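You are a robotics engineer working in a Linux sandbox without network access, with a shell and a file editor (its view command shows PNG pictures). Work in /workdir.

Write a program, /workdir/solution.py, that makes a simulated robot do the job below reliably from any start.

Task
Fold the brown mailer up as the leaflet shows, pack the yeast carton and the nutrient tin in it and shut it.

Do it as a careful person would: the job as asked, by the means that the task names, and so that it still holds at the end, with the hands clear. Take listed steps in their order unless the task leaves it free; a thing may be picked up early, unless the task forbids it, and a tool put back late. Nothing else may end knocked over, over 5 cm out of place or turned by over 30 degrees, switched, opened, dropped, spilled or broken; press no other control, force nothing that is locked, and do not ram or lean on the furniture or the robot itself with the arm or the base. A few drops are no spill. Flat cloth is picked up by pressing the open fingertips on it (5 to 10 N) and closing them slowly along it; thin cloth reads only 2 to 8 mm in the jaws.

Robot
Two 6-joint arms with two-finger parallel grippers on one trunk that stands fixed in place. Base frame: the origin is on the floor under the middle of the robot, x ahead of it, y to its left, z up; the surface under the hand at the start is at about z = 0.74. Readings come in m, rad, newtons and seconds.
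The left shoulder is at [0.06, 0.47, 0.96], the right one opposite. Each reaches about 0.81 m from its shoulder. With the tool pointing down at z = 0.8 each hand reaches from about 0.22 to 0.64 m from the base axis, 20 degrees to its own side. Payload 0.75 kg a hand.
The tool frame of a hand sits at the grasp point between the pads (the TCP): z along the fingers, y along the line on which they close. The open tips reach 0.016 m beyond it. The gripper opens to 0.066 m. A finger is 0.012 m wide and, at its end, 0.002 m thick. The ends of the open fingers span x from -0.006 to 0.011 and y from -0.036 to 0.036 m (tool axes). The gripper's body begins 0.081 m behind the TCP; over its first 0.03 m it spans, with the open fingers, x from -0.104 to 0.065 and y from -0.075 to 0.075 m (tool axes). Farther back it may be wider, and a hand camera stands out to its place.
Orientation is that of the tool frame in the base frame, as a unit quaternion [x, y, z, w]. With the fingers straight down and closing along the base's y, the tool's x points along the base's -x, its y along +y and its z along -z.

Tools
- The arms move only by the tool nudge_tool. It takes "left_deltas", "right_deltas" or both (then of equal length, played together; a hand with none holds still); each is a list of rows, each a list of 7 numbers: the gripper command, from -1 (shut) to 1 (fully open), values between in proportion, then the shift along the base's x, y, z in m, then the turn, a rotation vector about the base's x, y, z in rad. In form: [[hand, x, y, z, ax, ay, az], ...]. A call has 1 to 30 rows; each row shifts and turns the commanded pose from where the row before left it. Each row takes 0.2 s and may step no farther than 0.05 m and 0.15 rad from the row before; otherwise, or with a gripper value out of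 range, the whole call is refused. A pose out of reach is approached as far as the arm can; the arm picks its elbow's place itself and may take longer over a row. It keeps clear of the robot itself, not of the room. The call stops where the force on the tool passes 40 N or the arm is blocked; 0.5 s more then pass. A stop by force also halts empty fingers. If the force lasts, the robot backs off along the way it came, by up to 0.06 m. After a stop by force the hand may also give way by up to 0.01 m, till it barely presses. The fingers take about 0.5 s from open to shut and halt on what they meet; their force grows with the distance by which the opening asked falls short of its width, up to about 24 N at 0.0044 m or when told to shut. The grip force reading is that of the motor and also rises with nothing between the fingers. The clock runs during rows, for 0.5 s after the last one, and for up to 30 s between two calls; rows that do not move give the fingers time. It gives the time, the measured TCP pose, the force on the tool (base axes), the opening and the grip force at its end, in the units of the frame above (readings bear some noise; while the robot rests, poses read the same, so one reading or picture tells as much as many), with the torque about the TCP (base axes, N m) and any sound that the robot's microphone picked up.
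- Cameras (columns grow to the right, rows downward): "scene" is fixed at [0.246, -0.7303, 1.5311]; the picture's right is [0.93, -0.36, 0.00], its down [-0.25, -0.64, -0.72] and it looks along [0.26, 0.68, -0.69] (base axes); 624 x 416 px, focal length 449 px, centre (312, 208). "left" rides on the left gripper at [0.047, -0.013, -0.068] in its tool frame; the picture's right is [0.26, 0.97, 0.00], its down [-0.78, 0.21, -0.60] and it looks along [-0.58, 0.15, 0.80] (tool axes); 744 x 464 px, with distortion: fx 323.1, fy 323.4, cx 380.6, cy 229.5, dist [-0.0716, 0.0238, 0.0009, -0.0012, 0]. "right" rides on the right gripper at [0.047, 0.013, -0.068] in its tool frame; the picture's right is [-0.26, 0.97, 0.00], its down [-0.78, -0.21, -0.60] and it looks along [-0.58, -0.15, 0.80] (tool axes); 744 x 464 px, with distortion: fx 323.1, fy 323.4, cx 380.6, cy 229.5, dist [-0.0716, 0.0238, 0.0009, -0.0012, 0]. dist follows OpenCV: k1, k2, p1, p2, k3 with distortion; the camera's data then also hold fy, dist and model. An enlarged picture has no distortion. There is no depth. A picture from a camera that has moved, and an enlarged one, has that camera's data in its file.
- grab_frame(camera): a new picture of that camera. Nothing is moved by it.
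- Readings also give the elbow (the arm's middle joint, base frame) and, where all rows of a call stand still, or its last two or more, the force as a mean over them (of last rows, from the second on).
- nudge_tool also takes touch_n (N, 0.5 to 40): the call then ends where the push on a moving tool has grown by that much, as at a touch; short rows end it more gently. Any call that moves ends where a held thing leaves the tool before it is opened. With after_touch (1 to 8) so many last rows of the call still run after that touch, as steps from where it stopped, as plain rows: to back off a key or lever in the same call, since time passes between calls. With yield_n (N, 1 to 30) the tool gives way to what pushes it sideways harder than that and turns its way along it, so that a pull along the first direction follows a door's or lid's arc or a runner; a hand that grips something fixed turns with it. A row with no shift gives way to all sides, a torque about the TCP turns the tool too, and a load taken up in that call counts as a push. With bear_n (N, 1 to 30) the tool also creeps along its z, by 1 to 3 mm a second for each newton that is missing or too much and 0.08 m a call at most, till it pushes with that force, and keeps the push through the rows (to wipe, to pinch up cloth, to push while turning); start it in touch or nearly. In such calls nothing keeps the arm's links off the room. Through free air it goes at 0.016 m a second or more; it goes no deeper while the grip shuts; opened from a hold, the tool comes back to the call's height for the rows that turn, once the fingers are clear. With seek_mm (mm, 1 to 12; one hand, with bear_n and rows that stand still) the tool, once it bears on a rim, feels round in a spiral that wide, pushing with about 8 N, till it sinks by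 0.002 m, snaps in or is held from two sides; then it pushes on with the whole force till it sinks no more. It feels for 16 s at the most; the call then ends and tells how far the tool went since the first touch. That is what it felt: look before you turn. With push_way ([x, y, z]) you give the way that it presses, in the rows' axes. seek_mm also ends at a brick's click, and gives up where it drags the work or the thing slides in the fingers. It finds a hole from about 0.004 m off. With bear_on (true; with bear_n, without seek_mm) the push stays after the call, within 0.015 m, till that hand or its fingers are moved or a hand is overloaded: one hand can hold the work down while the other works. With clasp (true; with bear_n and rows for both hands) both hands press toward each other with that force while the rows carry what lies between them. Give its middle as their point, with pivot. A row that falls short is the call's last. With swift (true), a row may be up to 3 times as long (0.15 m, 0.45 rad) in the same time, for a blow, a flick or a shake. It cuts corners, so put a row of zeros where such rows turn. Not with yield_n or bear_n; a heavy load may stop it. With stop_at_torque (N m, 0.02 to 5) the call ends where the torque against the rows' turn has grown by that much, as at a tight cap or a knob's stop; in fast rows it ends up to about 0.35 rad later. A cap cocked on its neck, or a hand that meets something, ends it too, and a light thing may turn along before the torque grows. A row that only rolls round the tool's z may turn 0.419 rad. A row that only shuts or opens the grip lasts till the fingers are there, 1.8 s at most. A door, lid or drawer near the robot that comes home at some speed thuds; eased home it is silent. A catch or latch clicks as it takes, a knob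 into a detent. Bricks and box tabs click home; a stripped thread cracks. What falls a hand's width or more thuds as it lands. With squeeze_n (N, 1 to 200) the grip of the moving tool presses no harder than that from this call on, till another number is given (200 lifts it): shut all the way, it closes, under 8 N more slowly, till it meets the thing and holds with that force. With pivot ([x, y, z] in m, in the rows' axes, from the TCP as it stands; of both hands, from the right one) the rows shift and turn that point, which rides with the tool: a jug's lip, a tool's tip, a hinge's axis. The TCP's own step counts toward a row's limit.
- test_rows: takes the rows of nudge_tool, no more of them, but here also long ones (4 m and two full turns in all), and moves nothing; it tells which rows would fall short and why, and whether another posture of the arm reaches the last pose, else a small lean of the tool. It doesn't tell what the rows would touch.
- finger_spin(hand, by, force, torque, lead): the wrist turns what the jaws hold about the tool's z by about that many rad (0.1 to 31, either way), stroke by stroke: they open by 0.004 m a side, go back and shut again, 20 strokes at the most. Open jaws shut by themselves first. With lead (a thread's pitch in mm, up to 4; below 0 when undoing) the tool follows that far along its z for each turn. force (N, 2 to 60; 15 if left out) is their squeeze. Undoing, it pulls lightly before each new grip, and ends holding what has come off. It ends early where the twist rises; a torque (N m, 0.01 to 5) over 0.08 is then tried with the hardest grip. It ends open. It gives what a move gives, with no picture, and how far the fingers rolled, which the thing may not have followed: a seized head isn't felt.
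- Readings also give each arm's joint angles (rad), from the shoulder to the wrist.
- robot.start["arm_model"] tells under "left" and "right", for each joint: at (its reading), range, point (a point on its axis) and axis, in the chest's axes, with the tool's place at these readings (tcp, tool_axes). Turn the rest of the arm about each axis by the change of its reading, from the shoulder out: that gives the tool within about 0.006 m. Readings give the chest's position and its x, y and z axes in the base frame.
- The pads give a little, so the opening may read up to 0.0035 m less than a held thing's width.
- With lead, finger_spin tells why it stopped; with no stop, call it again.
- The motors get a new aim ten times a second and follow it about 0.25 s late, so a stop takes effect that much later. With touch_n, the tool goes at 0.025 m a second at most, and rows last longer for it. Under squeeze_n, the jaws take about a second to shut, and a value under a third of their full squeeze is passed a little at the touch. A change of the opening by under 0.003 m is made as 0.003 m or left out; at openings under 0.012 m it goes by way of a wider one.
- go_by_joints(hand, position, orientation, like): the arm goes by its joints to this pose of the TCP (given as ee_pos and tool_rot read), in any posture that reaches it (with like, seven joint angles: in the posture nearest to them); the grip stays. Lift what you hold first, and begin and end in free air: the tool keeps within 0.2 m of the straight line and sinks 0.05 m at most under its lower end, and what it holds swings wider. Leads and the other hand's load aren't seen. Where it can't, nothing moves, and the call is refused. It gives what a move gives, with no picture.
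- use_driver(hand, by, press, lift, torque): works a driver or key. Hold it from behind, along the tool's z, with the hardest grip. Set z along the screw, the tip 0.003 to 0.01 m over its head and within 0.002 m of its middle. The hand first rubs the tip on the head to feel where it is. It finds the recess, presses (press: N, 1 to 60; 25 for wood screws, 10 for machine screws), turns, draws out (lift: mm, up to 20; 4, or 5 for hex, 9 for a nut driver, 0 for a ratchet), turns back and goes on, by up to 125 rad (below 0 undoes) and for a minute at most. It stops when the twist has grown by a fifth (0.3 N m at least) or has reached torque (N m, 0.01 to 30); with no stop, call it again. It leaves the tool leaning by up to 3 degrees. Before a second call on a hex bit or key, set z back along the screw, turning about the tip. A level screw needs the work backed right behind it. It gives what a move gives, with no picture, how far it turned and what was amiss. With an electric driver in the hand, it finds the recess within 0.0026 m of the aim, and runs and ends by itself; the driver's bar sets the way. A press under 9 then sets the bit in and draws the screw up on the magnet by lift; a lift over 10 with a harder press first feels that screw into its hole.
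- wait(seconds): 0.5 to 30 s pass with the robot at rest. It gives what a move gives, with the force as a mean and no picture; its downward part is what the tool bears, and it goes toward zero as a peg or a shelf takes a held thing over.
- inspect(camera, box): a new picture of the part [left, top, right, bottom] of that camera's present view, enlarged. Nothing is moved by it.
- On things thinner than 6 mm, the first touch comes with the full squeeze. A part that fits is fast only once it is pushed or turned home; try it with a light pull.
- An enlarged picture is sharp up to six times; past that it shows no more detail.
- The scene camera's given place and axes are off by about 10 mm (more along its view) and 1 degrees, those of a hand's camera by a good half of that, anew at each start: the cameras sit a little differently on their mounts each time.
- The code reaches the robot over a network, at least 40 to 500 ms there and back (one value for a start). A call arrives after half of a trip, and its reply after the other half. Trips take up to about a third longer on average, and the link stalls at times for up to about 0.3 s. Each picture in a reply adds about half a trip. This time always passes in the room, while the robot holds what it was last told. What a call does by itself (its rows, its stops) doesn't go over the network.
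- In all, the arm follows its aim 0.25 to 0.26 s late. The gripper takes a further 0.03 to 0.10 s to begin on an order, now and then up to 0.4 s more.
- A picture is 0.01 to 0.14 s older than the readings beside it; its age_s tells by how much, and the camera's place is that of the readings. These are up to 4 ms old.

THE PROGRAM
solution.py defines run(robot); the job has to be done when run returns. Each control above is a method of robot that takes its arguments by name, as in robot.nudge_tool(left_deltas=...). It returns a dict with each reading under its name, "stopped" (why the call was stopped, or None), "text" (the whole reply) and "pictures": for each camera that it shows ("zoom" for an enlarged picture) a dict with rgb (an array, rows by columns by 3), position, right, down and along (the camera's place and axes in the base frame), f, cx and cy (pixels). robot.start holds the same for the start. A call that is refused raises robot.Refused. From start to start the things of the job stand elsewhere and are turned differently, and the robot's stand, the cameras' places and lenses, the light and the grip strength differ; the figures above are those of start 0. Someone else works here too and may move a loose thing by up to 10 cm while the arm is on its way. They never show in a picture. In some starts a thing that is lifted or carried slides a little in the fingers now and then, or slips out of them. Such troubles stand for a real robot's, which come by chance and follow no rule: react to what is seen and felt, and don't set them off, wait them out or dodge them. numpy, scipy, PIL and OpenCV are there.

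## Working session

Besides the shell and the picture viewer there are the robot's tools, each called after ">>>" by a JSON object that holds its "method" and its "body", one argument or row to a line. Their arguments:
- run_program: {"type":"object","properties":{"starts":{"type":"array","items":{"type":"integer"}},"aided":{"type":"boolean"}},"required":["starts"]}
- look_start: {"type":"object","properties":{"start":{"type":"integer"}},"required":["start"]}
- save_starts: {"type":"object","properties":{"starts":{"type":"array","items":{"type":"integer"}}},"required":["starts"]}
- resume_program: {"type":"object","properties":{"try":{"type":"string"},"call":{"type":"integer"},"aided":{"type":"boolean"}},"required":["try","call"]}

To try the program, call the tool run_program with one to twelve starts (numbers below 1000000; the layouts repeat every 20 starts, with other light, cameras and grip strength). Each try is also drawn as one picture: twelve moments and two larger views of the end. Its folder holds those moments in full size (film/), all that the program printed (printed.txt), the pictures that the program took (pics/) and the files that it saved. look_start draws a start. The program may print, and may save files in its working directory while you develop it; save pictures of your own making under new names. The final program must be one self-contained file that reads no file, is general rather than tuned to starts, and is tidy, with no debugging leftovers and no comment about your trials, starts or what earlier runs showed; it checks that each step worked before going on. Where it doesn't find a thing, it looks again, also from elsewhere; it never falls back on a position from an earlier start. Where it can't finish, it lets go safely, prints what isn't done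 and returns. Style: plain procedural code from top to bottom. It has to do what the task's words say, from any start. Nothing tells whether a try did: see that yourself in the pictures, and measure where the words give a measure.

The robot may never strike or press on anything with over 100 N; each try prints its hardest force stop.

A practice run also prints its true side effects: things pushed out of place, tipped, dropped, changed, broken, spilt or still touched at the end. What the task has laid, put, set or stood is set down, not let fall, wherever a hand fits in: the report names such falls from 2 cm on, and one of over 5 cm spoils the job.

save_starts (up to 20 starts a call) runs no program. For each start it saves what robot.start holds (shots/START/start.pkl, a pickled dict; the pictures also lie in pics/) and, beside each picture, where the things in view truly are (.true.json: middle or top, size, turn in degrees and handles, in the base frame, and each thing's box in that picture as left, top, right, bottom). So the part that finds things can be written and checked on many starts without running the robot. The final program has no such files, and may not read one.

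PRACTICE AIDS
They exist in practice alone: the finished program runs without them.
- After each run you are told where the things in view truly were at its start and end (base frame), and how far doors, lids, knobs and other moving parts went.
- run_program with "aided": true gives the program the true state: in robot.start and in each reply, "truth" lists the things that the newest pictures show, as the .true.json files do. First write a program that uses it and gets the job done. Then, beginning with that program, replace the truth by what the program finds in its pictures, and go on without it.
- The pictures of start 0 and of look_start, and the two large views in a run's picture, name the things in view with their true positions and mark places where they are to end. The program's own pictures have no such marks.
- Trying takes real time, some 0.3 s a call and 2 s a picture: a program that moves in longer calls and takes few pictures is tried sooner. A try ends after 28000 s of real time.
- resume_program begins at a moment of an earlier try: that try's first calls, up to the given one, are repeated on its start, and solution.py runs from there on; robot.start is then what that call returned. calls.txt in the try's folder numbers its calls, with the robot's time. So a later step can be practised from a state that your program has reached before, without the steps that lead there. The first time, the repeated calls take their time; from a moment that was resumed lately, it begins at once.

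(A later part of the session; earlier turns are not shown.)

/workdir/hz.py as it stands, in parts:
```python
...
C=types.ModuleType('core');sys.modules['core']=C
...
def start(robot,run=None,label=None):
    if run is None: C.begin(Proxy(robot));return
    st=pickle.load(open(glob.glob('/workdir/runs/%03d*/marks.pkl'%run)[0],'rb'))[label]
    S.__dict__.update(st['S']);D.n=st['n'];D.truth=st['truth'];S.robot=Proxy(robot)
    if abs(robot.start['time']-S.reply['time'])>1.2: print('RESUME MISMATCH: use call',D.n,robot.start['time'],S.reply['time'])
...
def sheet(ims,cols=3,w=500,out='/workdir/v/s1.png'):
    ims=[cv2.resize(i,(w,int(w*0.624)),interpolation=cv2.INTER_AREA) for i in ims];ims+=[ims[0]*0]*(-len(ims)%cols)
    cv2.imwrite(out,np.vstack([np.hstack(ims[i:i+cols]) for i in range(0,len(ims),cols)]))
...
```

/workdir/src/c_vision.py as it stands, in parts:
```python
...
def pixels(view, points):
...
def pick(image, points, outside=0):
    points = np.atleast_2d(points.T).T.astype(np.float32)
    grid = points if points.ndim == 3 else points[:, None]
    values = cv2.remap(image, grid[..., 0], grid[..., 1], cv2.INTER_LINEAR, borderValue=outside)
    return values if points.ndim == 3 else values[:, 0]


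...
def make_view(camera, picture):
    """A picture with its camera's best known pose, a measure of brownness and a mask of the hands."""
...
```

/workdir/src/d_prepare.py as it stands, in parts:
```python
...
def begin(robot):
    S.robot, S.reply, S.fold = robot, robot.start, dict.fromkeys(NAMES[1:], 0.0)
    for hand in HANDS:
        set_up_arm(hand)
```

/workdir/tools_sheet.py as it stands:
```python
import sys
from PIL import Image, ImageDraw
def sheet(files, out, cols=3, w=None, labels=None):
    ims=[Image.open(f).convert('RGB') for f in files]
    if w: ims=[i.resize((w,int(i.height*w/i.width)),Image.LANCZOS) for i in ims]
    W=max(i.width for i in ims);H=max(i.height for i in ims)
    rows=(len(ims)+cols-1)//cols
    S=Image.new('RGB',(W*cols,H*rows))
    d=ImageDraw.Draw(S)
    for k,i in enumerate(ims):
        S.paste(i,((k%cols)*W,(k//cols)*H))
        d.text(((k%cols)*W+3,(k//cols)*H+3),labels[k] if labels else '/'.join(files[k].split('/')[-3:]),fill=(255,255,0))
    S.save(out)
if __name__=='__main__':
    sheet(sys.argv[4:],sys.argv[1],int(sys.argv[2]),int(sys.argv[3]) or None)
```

```bash
cd /workdir; cat src/f_lid.py; cat hz.py; cat solution.py
```

```text
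def fold_wing(hand, top=160):
    """Pinch a wing and turn it square to the lid, then push it on with the outer finger, so that it rests square."""
    s, wing, lid = SIDE[hand], hand + " wing", S.fold["lid"]
    grip = (0.193, s * 0.118), 180 + s * 25, -s
    pinch(hand, wing, *grip, {"lid": 4})
    lid = S.fold["lid"]
    move(hand, *[pinching(wing, {wing: angle}, *grip) for angle in np.linspace(S.fold[wing], 92, 16)])
    R = S.arm[hand].goal["R"]
    look(hand);rep('twisted', hand)

    def pushed(angle, gap=0.04):
        folds = {wing: angle, "lid": lid + 12 * min(0, cos(angle))}
        axes, t = panel_pose(wing, folds)
        inward = box_axes() @ (0.006 * min(0, cos(angle)), -s * gap / 2, 0)
        return dict(p=axes @ np.r_[grip[0], -BOARD / 2] + t + inward, R=R, gap=gap, fold=folds)

    move(hand, dict(gap=0.012), pushed(92))
    work(hand, *map(pushed, np.linspace(92, top, 12)), rest=18)
    look(hand);rep('pushed', hand)
    work(hand, *map(pushed, np.linspace(top, 75, 9)))
    free = backed(S.arm[hand].goal, 0.05, step=0.02)
    move(hand, free, dict(p=free["p"] + box_axes() @ (-0.03, s * 0.06, 0.03)))
    S.fold.update({wing: sprung(top), "lid": lid})


def crease_tuck(hand):
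    """Pinch the tuck flap and turn it square to the lid."""
    grip = (0.2544, SIDE[hand] * 0.02), 180, -SIDE[hand]
    pinch(hand, "tuck", *grip, {"lid": 4})
    lid = S.fold["lid"]
    work(hand, *[dict(pinching("tuck", {"tuck": angle, "lid": lid - 0.03 * angle}, *grip), load=pressing(2)) for angle in np.linspace(0, 88, 20)], rest=15)
    look(hand);rep('twisted', hand, OTHER[hand])
    work(hand, *[pinching("tuck", {"tuck": angle}, *grip) for angle in np.linspace(88, 42, 8)])
    unpinch(hand, 0.05)
    S.fold.update(tuck=42, lid=lid)


def hold_ridge(hand):
    """Press the tray on the table from outside: one fingertip on top of a side wall, the other against its face."""
    s = SIDE[hand]
    down = dict(p=spot(-0.025, s * 0.0895, 0.0605), R=grip_pose(0, (0, -s * 45)), gap=0.011)
    beside = down["p"] + box_axes() @ (0, s * 0.012, 0.004)
    arrive(hand, backed(dict(down, p=beside), 0.05), dict(p=beside, step=0.02))
    move(hand, dict(p=down["p"] + 0.004 * UP, step=0.004), dict(down, step=0.003), dict(load=pressing(16)))


def straddling(hand, lid, tuck, lean, force):
    """The pose with the front fingertip on the tuck flap, pushing toward the lid's crease, and the other one at the lid."""
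    folds = {"lid": lid, "tuck": tuck}
    (axes, t), (lid_axes, lid_t) = panel_pose("tuck", folds), panel_pose("lid", folds)
    R, across = grip_pose(-SIDE[hand] * 90, (lean, 0)), box_axes() @ (cos(lean), 0, sin(lean))
    front = axes @ (np.interp(lid, (30, 66), (0.2814, 0.2774)), SIDE[hand] * 0.02, -BOARD / 2) + t
    strut = lid_axes @ (0.1228, SIDE[hand] * 0.02, 0) + lid_t - front
    gap = ((lid_t - front) @ lid_axes[:, 2] - BOARD / 2) / (across @ lid_axes[:, 2]) + np.interp(lid, (10, 24), (0.012, 0.001))
    load = pushing(force * strut / np.linalg.norm(strut), -across * gap / 2) + pushing(np.interp(lid, (20, 30), (0, 1.5)) * lid_axes[:, 2], across * gap / 2)
    return dict(p=front + across * gap / 2, R=R, gap=gap, fold=folds, load=load)


def shut_lid(hand):
    """One fingertip folds the tuck flap and leads it inside the front wall, the other pushes the lid down after it."""
    def on_lid(lid, lean, gap, force=0):
        axes, t = panel_pose("lid", {"lid": lid})
        p = axes @ (0.205, SIDE[hand] * 0.02, -BOARD / 2) + t - box_axes() @ (cos(lean), 0, sin(lean)) * gap / 2
        return dict(p=p, R=grip_pose(-SIDE[hand] * 90, (lean, 0)), gap=gap, load=pressing(force), fold={"lid": lid, "tuck": 90 + (90 - lid) * 0.4})

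    lid, tuck = S.fold["lid"], S.fold["tuck"]
    first = straddling(hand, lid, tuck - 6, 10, 0)
    arrive(hand, backed(first, 0.045), backed(first, 0.004), within=0.0015)
    keys = np.array([(0, lid, tuck - 6, 10, 0), (3, lid, tuck + 10, 8, 3), (12, lid + 2, 80, 4, 4), (20, max(lid + 4, 22), 100, 0, 4),
                     (30, 44, 110, 6, 3), (35, 54, 114, 14, 3), (39, 62, 115, 19, 3), (43, 69, 113, 22, 3), (44, 70, 112, 22, 3)])
    trail = np.zeros(3)
    for leg in (keys[:5], keys[4:6], keys[5:7], keys[6:8], keys[7:]):
        poses = [straddling(hand, *key[1:]) for key in between(leg, 1)[1:]]
        work(hand, *[dict(pose, p=pose["p"] + trail) for pose in poses], rest=1)
        trail = np.clip(trail + 0.7 * (poses[-1]["p"] - true_pose(hand)[0]), -0.01, 0.01)
        look(hand);rep('lid', hand);print(trail*1000)
    peek(0, 0, 0.06, 160)
    work(hand, dict(on_lid(73, 20, 0.064, 2), step=0.005), *[on_lid(angle, 12, OPEN, 3) for angle in np.linspace(77, 91, 6)], on_lid(91, 12, OPEN, 6), rest=15)
    look(hand);peek(0, 0, 0.06, 160);rep('shut', hand)
    let_go(hand)
"""dev harness: loads src/*.py as one module, counts calls, keeps truth, snapshots state at marks"""
import glob, pickle, copy, types, sys, numpy as np, cv2, time
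np.set_printoptions(precision=1,suppress=True,linewidth=170)
C=types.ModuleType('core');sys.modules['core']=C
for f in sorted(glob.glob('/workdir/src/*.py')): exec(compile(open(f).read(),f,'exec'),C.__dict__)
globals().update({k:v for k,v in C.__dict__.items() if not k.startswith('__')})
D=types.SimpleNamespace(n=0,truth={},seen=[],marks={},views=[],log=[])
class Proxy:
    def __init__(s,r): s.r=r;s.start=r.start;s.Refused=r.Refused;upd(r.start)
    def __getattr__(s,k):
        def f(**kw):
            r=getattr(s.r,k)(**kw);D.n+=1;upd(r)
            if r.get('stopped'): print('STOP #%d'%D.n,r['stopped'][:120])
            for l in r['text'].split('\n'):
                if any(w in l.lower() for w in('sound','click','thud','short','heard')): print('TXT #%d'%D.n,l[:160])
            if k=='nudge_tool': D.log.append((D.n,{h:dict(goal=a.goal,told=a.told,sag=a.sag,way=a.way,q=a.q) for h,a in S.arm.items()},{k:v for k,v in r.items() if k not in('pictures','truth','text')}))
            return r
        return f
def upd(r):
    if r.get('truth'):
        for t in r['truth']: D.truth[t['name'].replace('brown mailer ','')]=t
        D.seen=[t['name'].replace('brown mailer ','') for t in r['truth']]
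_mv=C.make_view
def _make_view(camera,picture):
    v=_mv(camera,picture);D.views.append((D.n,camera,picture,dict(S.reply,pictures=None,truth=None),copy.deepcopy((S.arm,S.place,S.fold)),copy.deepcopy(D.truth),list(D.seen)));return v
C.make_view=_make_view
def start(robot,run=None,label=None):
    if run is None: C.begin(Proxy(robot));return
    st=pickle.load(open(glob.glob('/workdir/runs/%03d*/marks.pkl'%run)[0],'rb'))[label]
    S.__dict__.update(st['S']);D.n=st['n'];D.truth=st['truth'];S.robot=Proxy(robot)
    if abs(robot.start['time']-S.reply['time'])>1.2: print('RESUME MISMATCH: use call',D.n,robot.start['time'],S.reply['time'])
def mark(label):
    st={k:v for k,v in S.__dict__.items() if k!='robot'};st['reply']={k:v for k,v in S.reply.items() if k not in('pictures','truth')}
    D.marks[label]=copy.deepcopy(dict(S=st,n=D.n,truth=D.truth));print('MARK',label,'#%d'%D.n,'t=%d'%S.reply['time']);save()
def save():
    pickle.dump(D.marks,open('marks.pkl','wb'));pickle.dump(D.views,open('views.pkl','wb'));pickle.dump(D.log,open('log.pkl','wb'))
SHORT={'front wall':'F','back wall':'B','lid':'Lid','tuck flap':'Tk'}
def angs(T=None,seen=None):
    T=T or D.truth;o=['%s=%.0f'%(SHORT.get(n,''.join(w[0] for w in n.split()[:3])),T[n]['now']) for n in (seen or D.seen) if abs(T[n].get('now',0))>0.9]
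    m=T.get('brown mailer')
    return ' '.join(sorted(o))+(' @%d,%d,%d'%(m['centre'][0]*1000,m['centre'][1]*1000,m['yaw']+90)+(' tilt%s'%m['tilt'] if m['tilt'] else '') if m else '')
def local(p): return (p-spot(0,0))@box_axes()
def rep(tag,*hs):
    print(tag,'#%d'%D.n,*[h[0]+str((local(true_pose(h)[0])*1000).round().astype(int)).replace('  ',' ')+'g%.0f/%.0f'%(S.reply[h+'_finger_gap']*1000,S.reply[h+'_finger_force']) for h in hs],angs())
def peek(u=0,v=0,z=0.04,w=200):
    "scene zoom round a point of the mailer's frame"
    if not hasattr(S,'scene'):
        p=S.robot.grab_frame(camera='scene')['pictures']['scene'];S.scene={k:v for k,v in p.items() if k!='rgb'}
    p=S.scene;d=spot(u,v,z)-p['position'];c=np.array([d@p['right'],d@p['down']])*p['f']/(d@p['along'])+[p['cx'],p['cy']];h=w*2/3
    l=np.clip(c[0]-w/2,0,624-w);t=np.clip(c[1]-h/2,0,416-h);S.robot.inspect(camera='scene',box=[int(l),int(t),int(l+w),int(t+h)])
def overlay(view,place=None,fold=None,reach=3):
    im=view.rgb[...,::-1].astype('u1').copy();poses=panel_poses(S.place if place is None else place,fold or S.fold)
    im[view.hidden>0,0]=110
    for p in outline_in(view,poses)[2]: cv2.circle(im,(int(p[0]*16),int(p[1]*16)),14,(0,0,255),-1,cv2.LINE_AA,4)
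    for p in match_edges(view,poses,reach).at: cv2.circle(im,(int(p[0]*16),int(p[1]*16)),14,(0,255,0),-1,cv2.LINE_AA,4)
    return im
def load_views(run):
    "yields (n, view, truth, seen) with S set as it was"
    for n,camera,picture,reply,(arm,place,fold),T,seen in pickle.load(open(glob.glob('/workdir/runs/%03d*/views.pkl'%run)[0] if isinstance(run,int) else run+'/views.pkl','rb')):
        S.reply,S.arm,S.place,S.fold=reply,arm,place,fold
        yield n,_mv(camera,picture),T,seen
def sheet(ims,cols=3,w=500,out='/workdir/v/s1.png'):
    ims=[cv2.resize(i,(w,int(w*0.624)),interpolation=cv2.INTER_AREA) for i in ims];ims+=[ims[0]*0]*(-len(ims)%cols)
    cv2.imwrite(out,np.vstack([np.hstack(ims[i:i+cols]) for i in range(0,len(ims),cols)]))
C.rep=rep;C.peek=peek;C.mark=mark;C.D=D;C.angs=angs;C.local=local
TN={'front':'front wall','back':'back wall','lid':'lid','tuck':'tuck flap'}
for h in HANDS: TN.update({h+' front ear':h+' front ear',h+' back ear':h+' back ear',h+' wing':h+' lid wing',h+' outer':h+' outer wall',h+' top':h+' wall top',h+' inner':h+' inner wall'})
def sync(place=True):
    "aided: take folds (and place) from the truth"
    if getattr(D,'fake',0): return
    S.robot.grab_frame(camera='scene')
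    for n,t in TN.items():
        if t in D.truth: S.fold[n]=D.truth[t]['now']
    m=D.truth['brown mailer'];yaw=np.radians(m['yaw']+90)
    if place: S.place=np.array([m['centre'][0],m['centre'][1],yaw])
    print('sync #%d'%D.n,angs(seen=[t for t in TN.values() if t in D.truth]),'unseen',[SHORT.get(t,''.join(w[0] for w in t.split())) for t in TN.values() if t not in D.seen])
C.sync=sync

def refit(loose={}):
    vs=[look(h) for h in HANDS];f=fit_mailer(vs,S.place,S.fold,loose,(0.01,0.0007,0.003),(25,16,10,6,4,3,3));S.place,S.fold=f.place,f.fold
    print('fit',S.place*[1000,1000,57.3],np.array([S.fold[n] for n in loose]),f.count,round(f.share,2),angs())
def home(): C.follow({h:route(h,aside(h)) for h in HANDS},rest=3)
C.TN=TN

def guarded(f):
    def run(robot):
        try: f(robot)
        except Unfinished as e:
            import traceback;print('UNFINISHED',e,[x.name+':%d'%x.lineno for x in traceback.extract_tb(e.__traceback__)[1:]])
            if robot: look('left');look('right');rep('end',*HANDS)
        if robot: save()
    return run
import sys,re; sys.path.insert(0,'/workdir')
from hz import *
W={'lid':4}
@guarded
def run(robot):
    start(robot,53,'tuck')
    shut_lid('left');let_go('right');home();sync(0);peek(0,0,0.04,160);mark('shut')
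    robot and robot.wait(seconds=20);sync(0)
```

```bash
cd /workdir; cat chk.py flt.sh sv.py t8.py; ls runs | tail -60 | tr '\n' ' '; nproc; free -g; df -h . | tail -1
```

```text
"""offline clearance checker: run steps against a kinematic fake robot"""
from hz import *
from scipy.spatial import cKDTree
def boxpts(x,y,z,d=0.008):
    g=np.stack(np.meshgrid(*[np.linspace(a,b,int(abs(b-a)/d)+2) for a,b in (x,y,z)],indexing='ij'),-1)
    m=np.ones(g.shape[:3],bool);m[1:-1,1:-1,1:-1]=0;return g[m]
def fingers(gap):
    o=[]
    for s in (1,-1):
        o.append(np.array([(a*(0.006+0.33*min(b,.07)),s*(gap/2+c*(0.0025+0.31*min(b,.07))),-b) for b in np.arange(0,0.097,0.003) for a in np.linspace(-1,1,5) for c in (0,1)]))
    return o
BODY=np.vstack([boxpts((-.018,.018),(-.075,.075),(-.097,-.125)),boxpts((-.04,.04),(-.04,.04),(-.1,-.25)),boxpts((0,.065),(-.03,.03),(-.085,-.135)),boxpts((-.104,0),(-.025,.025),(-.11,-.16))])
GRID=np.stack(np.meshgrid(np.arange(-.125,.3,.003),np.arange(-.225,.225,.003),0,indexing='ij'),-1).reshape(-1,3);GP=panel_at(GRID);GRID,GP=GRID[GP>=0],GP[GP>=0]
W={}
def plane(a,b,t):
    a,b,t=(np.array(x) for x in (a,b,t));g=np.linspace(0,1,60);return cKDTree((a+g[:,None,None]*(b-a)+g[None,:,None]*(t-a)).reshape(-1,3))
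LEAF={'leaf7':plane((.404,-.205,.74),(.542,-.6,.74),(.542,-.157,.996)),'leaf3':plane((.477,-.11,.74),(.553,-.51,.74),(.617,-.083,1.007))}
def note(k,v,info):
    if k not in W or v<W[k][0]: W[k]=(v,info)
def check(hand,pt):
    a=S.arm[hand];p,R=pt['p'],pt['R'];h=hand[0]
    if pt.get('fold'): S.fold.update(pt['fold']);shown=pt['fold'];pt['fold']=None
    else: shown=None
    if pt.get('place') is not None: S.place=pt['place'];pt['place']=None
    info=' '.join('%.0f'%v for v in (shown or {}).values()) or str((local(p)*1000).round().astype(int))
    body=BODY@R.T+p;fs=[f@R.T+p for f in fingers(pt['gap'])];allp=np.vstack([body]+fs)
    note(h+' body/table',body[:,2].min()-TABLE,info)
    note(h+' keepout',np.maximum(allp[:,0]-.172,allp[:,2]-.85).min(),info)
    for k,t in LEAF.items():
        d=t.query(allp[::3],distance_upper_bound=.05)[0];note(h+' '+k,d.min(),info+str((((allp[::3][d.argmin()]-p)@R)*1000).round().astype(int))+str((local(p)*1000).round().astype(int)))
    lim=np.minimum(a.q-a.limits[:,0],a.limits[:,1]-a.q);lim[2]=a.q[2]-0.35;lim[4]=min(lim[4],abs(a.q[4])-0.1);j=lim.argmin();note(h+' joint',lim[j],'j%d '%j+info)
    Rs,ts=panel_poses(S.place,S.fold);card=np.einsum('nij,nj->ni',Rs[GP],GRID)+ts[GP];T=cKDTree(card)
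    far=np.vstack([body]+[f[len(f)//6:] for f in fs])
    d,i=T.query(far,distance_upper_bound=0.03)
    for n in set(GP[i[np.isfinite(d)]]):
        m=np.isfinite(d);dd=d[m][GP[i[m]]==n].min()
        if dd<0.012 and (card[GP==n][:,2].max()>TABLE+0.01): note(h+' '+NAMES[n],dd,info)
    o=S.arm[OTHER[hand]].goal;ob=np.vstack([BODY]+fingers(o['gap']))@o['R'].T+o['p']
    note('hands',cKDTree(ob[::2]).query(allp[::3])[0].min(),h+' '+info)
def fake_follow(routes,rest=0,**k):
    for i in range(max(map(len,routes.values()))):
        for hand,pts in routes.items():
            if i<len(pts):
                S.arm[hand].turned=np.zeros(6,bool)
                old=copy.copy(S.arm[hand])
                try:
                    C.rows_for(hand,[pts[i]])
                    if S.arm[hand].q[2]<0.05 or np.abs(S.arm[hand].q-old.q).max()>1.2: raise Unfinished()
                except Unfinished: note(hand[0]+' REACH',-1,str(local(pts[i]['p'])*1000)+str(pts[i].get('fold')));S.arm[hand]=old;old.goal=pts[i];continue
                check(hand,pts[i])
    return ''
def fake_post(hand,p,R,wrist=1):
    a=S.arm[hand];q=inverse(a,p,R,np.array([0.8,0.3,1.4,0,1,0]))
    if q[4]*wrist<0: q[3:]=q[3]+np.pi,-q[4],q[5]+np.pi
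    a.q=a.stuck=(q+np.pi)%(2*np.pi)-np.pi;a.told=(p,R);a.goal=dict(a.goal,p=p,R=R)
def fake_arrive(hand,*stops,within=0):
    for pt in route(hand,*stops,step=0.004):
        if pt.get('fold'): S.fold.update(pt['fold'])
        Rs,ts=panel_poses(S.place,S.fold);card=np.einsum('nij,nj->ni',Rs[GP],GRID)+ts[GP]
        d,i=cKDTree(card).query(np.vstack(fingers(pt['gap']))@pt['R'].T+pt['p']);k=d.argmin()
        if d[k]<0.006: note(hand[0]+' AIR '+NAMES[GP[i[k]]],d[k]-BOARD/2,str((local(pt['p'])*1000).round().astype(int)))
    C.move(hand,*stops)
def report(tag):
    LIM={'body/table':.025,'keepout':.025,'joint':.25,'hands':.03,'leaf7':.03,'leaf3':.03}
    t='; '.join('%s %d @%s'%(k,v*1000,i) for k,(v,i) in W.items() if v<LIM.get(k[2:],LIM.get(k,.012)));W.clear()
    if t: print(tag,'|',t)
def fake(place,fold={},run=19,label='cal'):
    st=pickle.load(open(glob.glob('/workdir/runs/%03d*/marks.pkl'%run)[0],'rb'))[label];S.__dict__.update(st['S']);D.fake=1
    for a in S.arm.values(): a.offset=a.offset*0
    S.place=S.place if place is None else np.array(place,float);S.fold.update(fold);C.follow=fake_follow;C.arrive=fake_arrive;C.take_post=fake_post
    C.angs=lambda:'';S.reply=dict(S.reply,left_finger_gap=.05,right_finger_gap=.05);C.true_pose=lambda h:(S.arm[h].goal["p"],S.arm[h].goal["R"])
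    for f in ('settle','rep','peek','look','mark','glance','print','toe_past'): setattr(C,f,lambda *a,**k:0)
    fake_follow({h:route(h,aside(h)) for h in HANDS});W.clear()

if __name__=='__main__':
    import hz
    hz.start=lambda robot,run=19,label='cal':fake(None,{},run,label)
    hz.refit=hz.sync=hz.peek=hz.rep=hz.look=hz.glance=lambda *a,**k:1
    hz.mark=hz.tell=report
    hz.follow=fake_follow;hz.take_post=fake_post;hz.arrive=fake_arrive;hz.settle=lambda *a,**k:0
    for k in ('hold','lever','pry','sweep','twist','push','slide_blank','roll','raise_side','pry_side','hold_back','hold_front','fold_wing','crease_tuck','hold_ridge','shut_lid','carry'):
        if hasattr(C,k):
            def wrap(f,k):
                def g(*a,**kw):
                    report('  before') if W else 0;r=f(*a,**kw);report(k+' '+' '.join(x for x in a if isinstance(x,str)));return r
                return g
            setattr(C,k,wrap(getattr(C,k),k));setattr(hz,k,getattr(C,k))
    import solution;solution.run(None)
#!/bin/bash
sed -E 's/[lr] (left|right) (outer|inner|top|front ear|back ear) [0-9]+ @[^;]*;? ?//g' | grep -v '| *$'
"sv.py RUN n1 n2 ... : sheet of the views taken at these call numbers (o = overlay)"
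from hz import *
run=int(sys.argv[1]);ov='o' in sys.argv;want=[int(a) for a in sys.argv[2:] if a.isdigit()]
cols=int([a[1:] for a in sys.argv if a[0]=='c' and a[1:].isdigit()][0]) if any(a[0]=='c' and a[1:].isdigit() for a in sys.argv) else 2
ims=[]
for n,v,T,seen in load_views(run):
    if n in want:
        im=overlay(v) if ov else v.rgb[...,::-1].astype('u1').copy()
        cv2.putText(im,'%d %s'%(n,v.camera),(8,24),0,0.8,(0,255,255),2);ims.append(im)
sheet(ims,cols,1480//cols if cols>1 else 744)
from hz import *
def truth_state(T):
    f=dict(S.fold);f.update({n:T[t]['now'] for n,t in TN.items() if t in T});m=T['brown mailer']
    return np.array([m['centre'][0],m['centre'][1],np.radians(m['yaw']+90)]),f
if __name__=='__main__':
  ims=[]
  for run,ns in ((40,(192,223,224,261,262,302,303)),(43,(322,358,359)),(48,(389,395,405)),(49,(441,442,448,472,484))):
    for n,v,T,seen in load_views(run):
        if n in ns:
            pl,fo=truth_state(T);t0=time.time()
            f=fit_mailer([v],pl,fo,{'lid':2,'back':1},(0.005,0.0003,0.002),(10,6,4,3,3))
            print(run,n,(f.place-pl)*[1000,1000,57.3],f.count,round(f.share,2),'%.2fs'%(time.time()-t0),end=' ');t0=time.time();print(overlap([v],pl,fo),(v.votes>0).sum(),'%.3f'%(time.time()-t0))
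            if n in (223,262,358,442,448,472):
                im=overlay(v,f.place,f.fold);im[...,1][v.card>0]//=2;ims.append(im)
  sheet(ims,3,500)
002_start6 003_start15 004_start15 005_start15 006_start15 007_start8 008_start8 009_start8 010_start8 011_start8 012_start8 013_start8 014_start8 015_start8 016_start8 017_start15 017_start9 018_start11 019_start11 020_start11 021_start11 022_start11 023_start0 024_start0 025_start0 026_start0 027_start0 028_start0 029_start0 030_start0 031_start0 032_start0 033_start0 034_start0 035_start0 036_start0 037_start0 038_start0 039_start0 040_start0 041_start0 042_start0 043_start0 044_start0 045_start0 046_start0 047_start0 048_start0 049_start0 050_start0 051_start0 052_start0 053_start0 054_start0 2
               total        used        free      shared  buff/cache   available
Mem:               3           0           3           0           0           3
Swap:              0           0           0
/dev/vda        252G  2.4G   79G   3% /
```

View /workdir/start0/pics/000_scene.png

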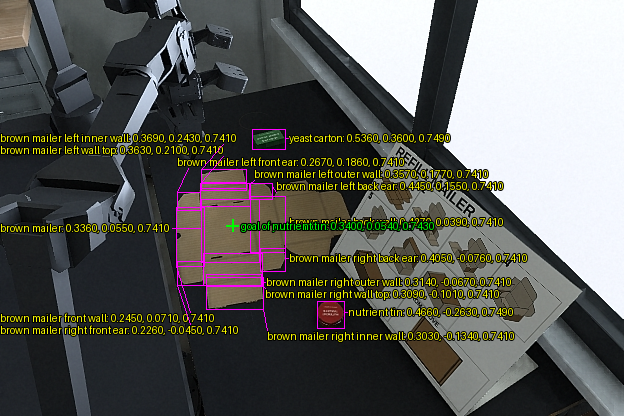

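```bash
cd /workdir; ls shots/0 shots/0/pics; python3 - <<'E'
import json,glob
for s in range(20):
    T={}
    for f in glob.glob(f'shots/{s}/pics/*.true.json'):
        d=json.load(open(f))
        for t in (d if isinstance(d,list) else d.get('things',d)):
            T.setdefault(t['name'],dict(t,cams=[]))['cams'].append(f.split('_')[-1][0])
    if s==0: print(T['yeast carton'],T['nutrient tin'],[k for k in T if 'mailer' not in k])
    m=T['brown mailer'];c=T['yeast carton'];n=T['nutrient tin']
    print(s,'M',m['centre'][:2],m['yaw']+90,'C',c['centre'][:2],c['yaw'],''.join(sorted(c['cams'])),'T',n['centre'][:2],''.join(sorted(n['cams'])))
E
```

```text
shots/0:
pics
start.pkl

shots/0/pics:
000_left.json
000_left.png
000_left.true.json
000_right.json
000_right.png
000_right.true.json
000_scene.json
000_scene.png
000_scene.true.json
{'name': 'yeast carton', 'centre': [0.536, 0.36, 0.749], 'size': [0.085, 0.05, 0.018], 'yaw': -179.0, 'tilt': 0, 'foot_top_z': [0.74, 0.758], 'box': [252, 129, 285, 149], 'cams': ['s', 'r', 'l']} {'name': 'nutrient tin', 'centre': [0.466, -0.263, 0.749], 'size': [0.052, 0.052, 0.019], 'yaw': 156.0, 'tilt': 0, 'foot_top_z': [0.74, 0.759], 'box': [317, 301, 344, 328], 'cams': ['s', 'r', 'l']} ['yeast carton', 'nutrient tin']
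0 M [0.336, 0.055] -10.0 C [0.536, 0.36] -179.0 lrs T [0.466, -0.263] lrs
1 M [0.279, -0.092] -24.0 C [0.313, 0.242] 77.0 lrs T [0.228, -0.406] lrs
2 M [0.333, -0.048] 38.0 C [0.574, 0.276] -111.0 lrs T [0.333, -0.323] lrs
3 M [0.274, 0.115] -11.0 C [0.348, 0.427] 105.0 lrs T [0.296, -0.227] lrs
4 M [0.342, 0.004] 25.0 C [0.375, 0.361] -29.0 lrs T [0.36, -0.313] lrs
5 M [0.332, 0.095] 2.0 C [0.532, 0.331] -99.0 lrs T [0.427, -0.234] lrs
6 M [0.327, -0.086] 0.0 C [0.403, 0.198] 10.0 lrs T [0.498, -0.334] lrs
7 M [0.268, 0.021] 27.0 C [0.405, 0.316] 141.0 lrs T [0.317, -0.276] lrs
8 M [0.305, -0.081] 14.0 C [0.403, 0.32] -151.0 lrs T [0.398, -0.376] lrs
9 M [0.287, 0.046] -2.0 C [0.367, 0.333] -162.0 lrs T [0.39, -0.392] lrs
10 M [0.269, 0.001] 1.0 C [0.428, 0.313] -61.0 lrs T [0.35, -0.369] lrs
11 M [0.368, 0.081] 43.0 C [0.334, 0.341] -50.0 lrs T [0.303, -0.418] lrs
12 M [0.354, 0.1] 15.0 C [0.458, 0.348] -28.0 lrs T [0.407, -0.218] lrs
13 M [0.277, -0.053] 8.0 C [0.363, 0.313] 116.0 lrs T [0.371, -0.415] lrs
14 M [0.334, -0.014] -38.0 C [0.358, 0.333] -114.0 lrs T [0.465, -0.308] lrs
15 M [0.3, 0.035] -2.0 C [0.483, 0.268] -31.0 lrs T [0.393, -0.273] lrs
16 M [0.328, -0.085] 16.0 C [0.287, 0.336] -42.0 lrs T [0.215, -0.342] lrs
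17 M [0.288, 0.029] 18.0 C [0.343, 0.436] 56.0 lrs T [0.469, -0.165] lrs
18 M [0.313, -0.033] 30.0 C [0.396, 0.275] 107.0 lrs T [0.278, -0.319] lrs
19 M [0.284, -0.024] 7.0 C [0.32, 0.316] -159.0 lrs T [0.445, -0.204] lrs
```

```bash
cd /workdir; python3 tools_sheet.py v/s1.png 4 390 $(for s in 1 2 3 4 5 6 7 8 9 10 11 12 13 14 15 16; do echo shots/$s/pics/000_scene.png; done); cat runs/054_start0/calls.txt | tail -3; ls runs/054_start0
```

```text
530 991.1 s inspect
531 1011.9 s wait
532 1012.0 s grab_frame
calls.txt
film
film.png
log.pkl
marks.pkl
pics
printed.txt
solution.py
views.pkl
```

View /workdir/v/s1.png

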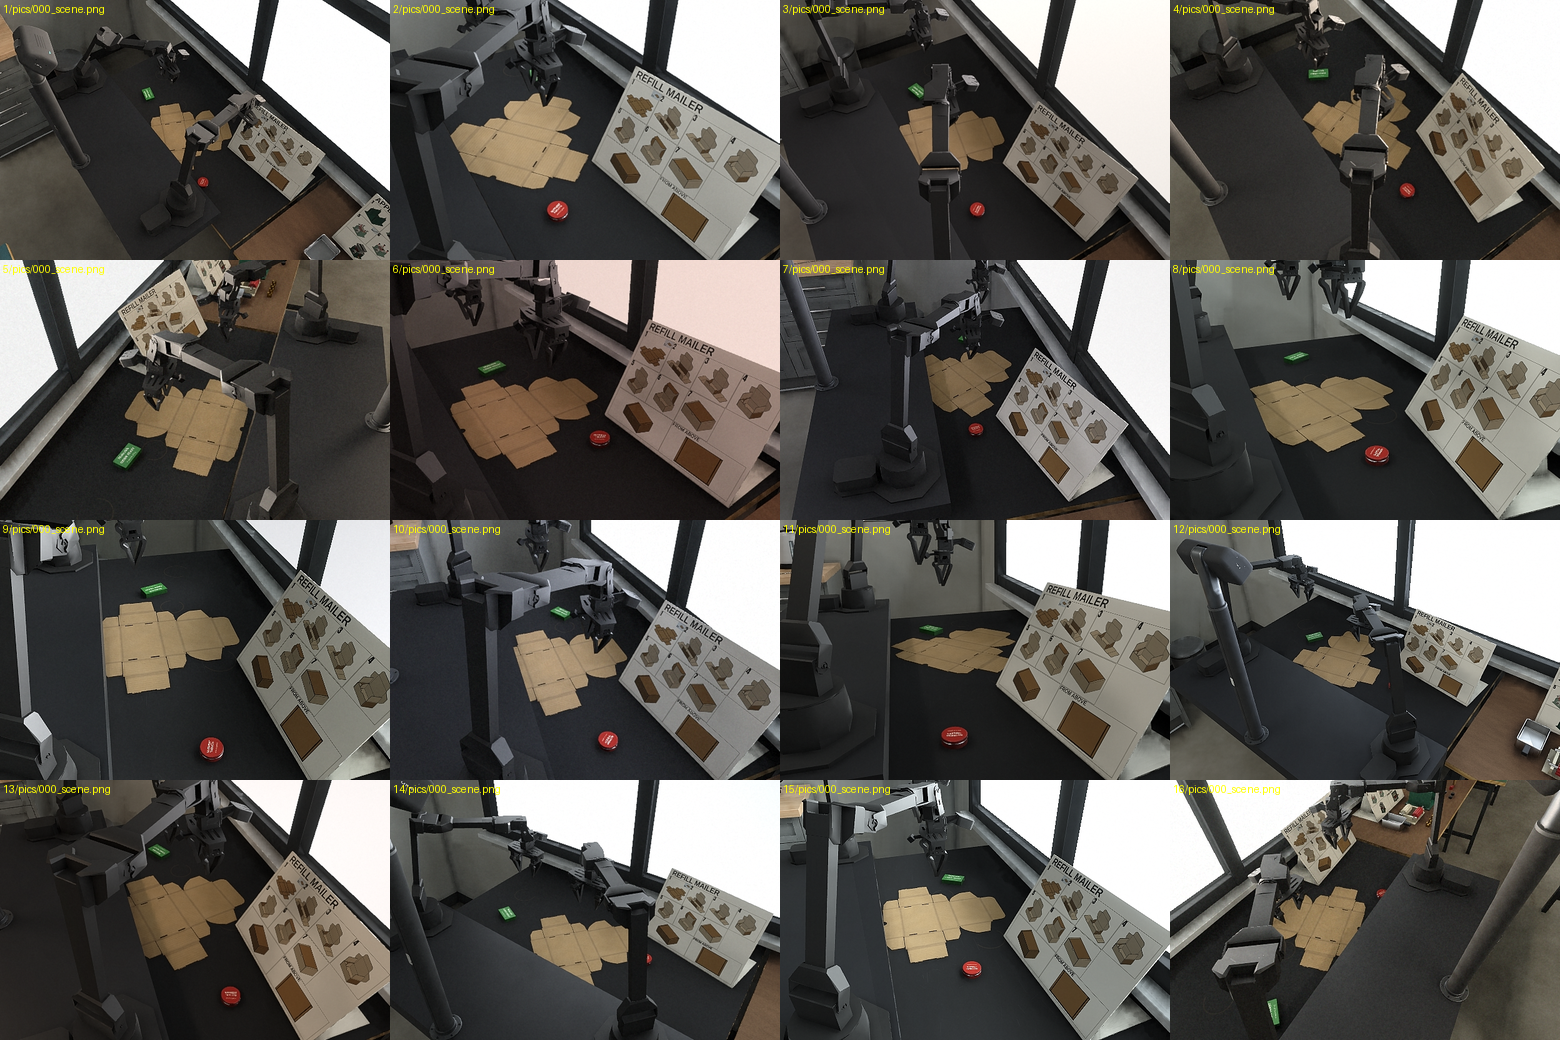

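```bash
cd /workdir; ls runs/054_start0/pics | head -5; cat > t9.py <<'E'
from hz import *
ims=[]
x,y=np.meshgrid(np.arange(0.9,0.0,-0.004),np.arange(0.8,-0.7,-0.004),indexing='ij')
for s in (1,3,4,5,7,12,14,17,18):
    st=pickle.load(open(f'shots/{s}/start.pkl','rb'));C.begin(types.SimpleNamespace(start=st))
    v=C.make_view('scene',st['pictures']['scene'])
    p=pixels(v,np.stack([x,y,x*0+TABLE],-1));im=pick(v.rgb,p)[...,::-1];im=(255*(im/255)**0.5).astype('u1').copy()
    for (a,b) in ((0.38,0.44),(0.30,-0.36)): cv2.circle(im,(int((0.8-b)/0.004),int((0.9-a)/0.004)),12,(0,255,255),1)
    cv2.putText(im,str(s),(5,20),0,0.7,(0,255,255),2);ims.append(im)
sheet(ims,3,400)
E
python3 t9.py
```

```text
585_scene.json
585_scene.png
590_left.json
590_left.png
592_left.json
```

View /workdir/v/s1.png

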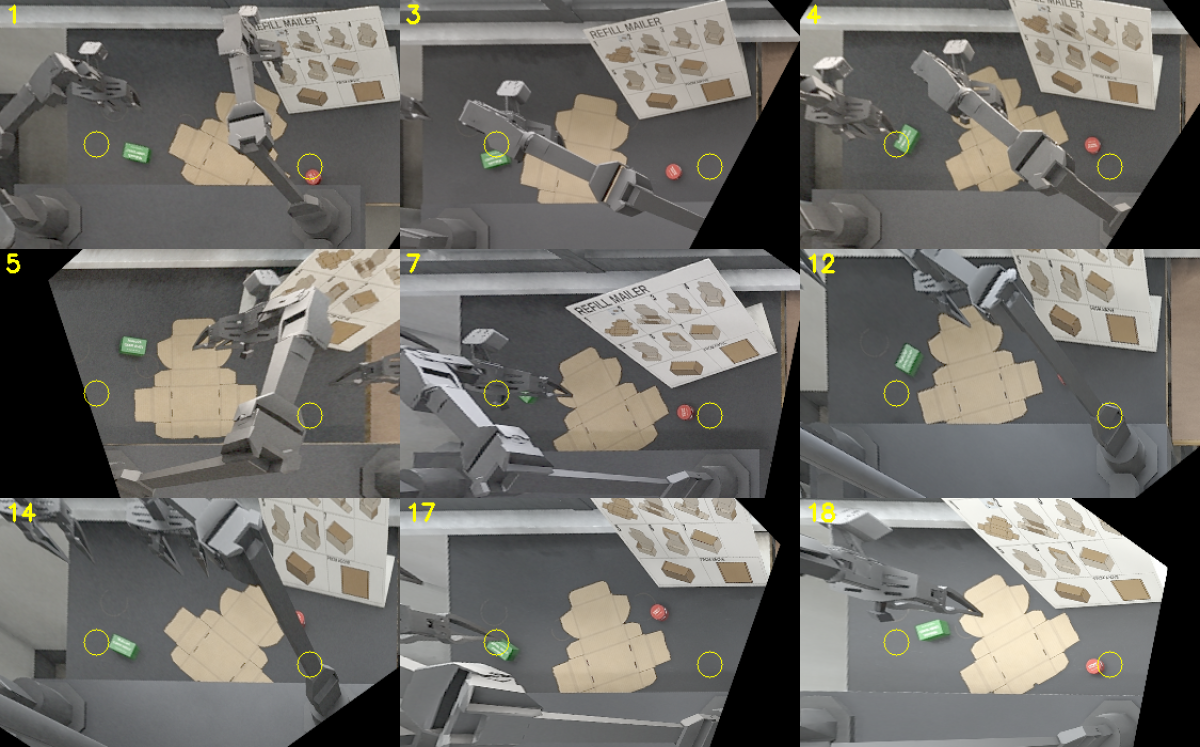

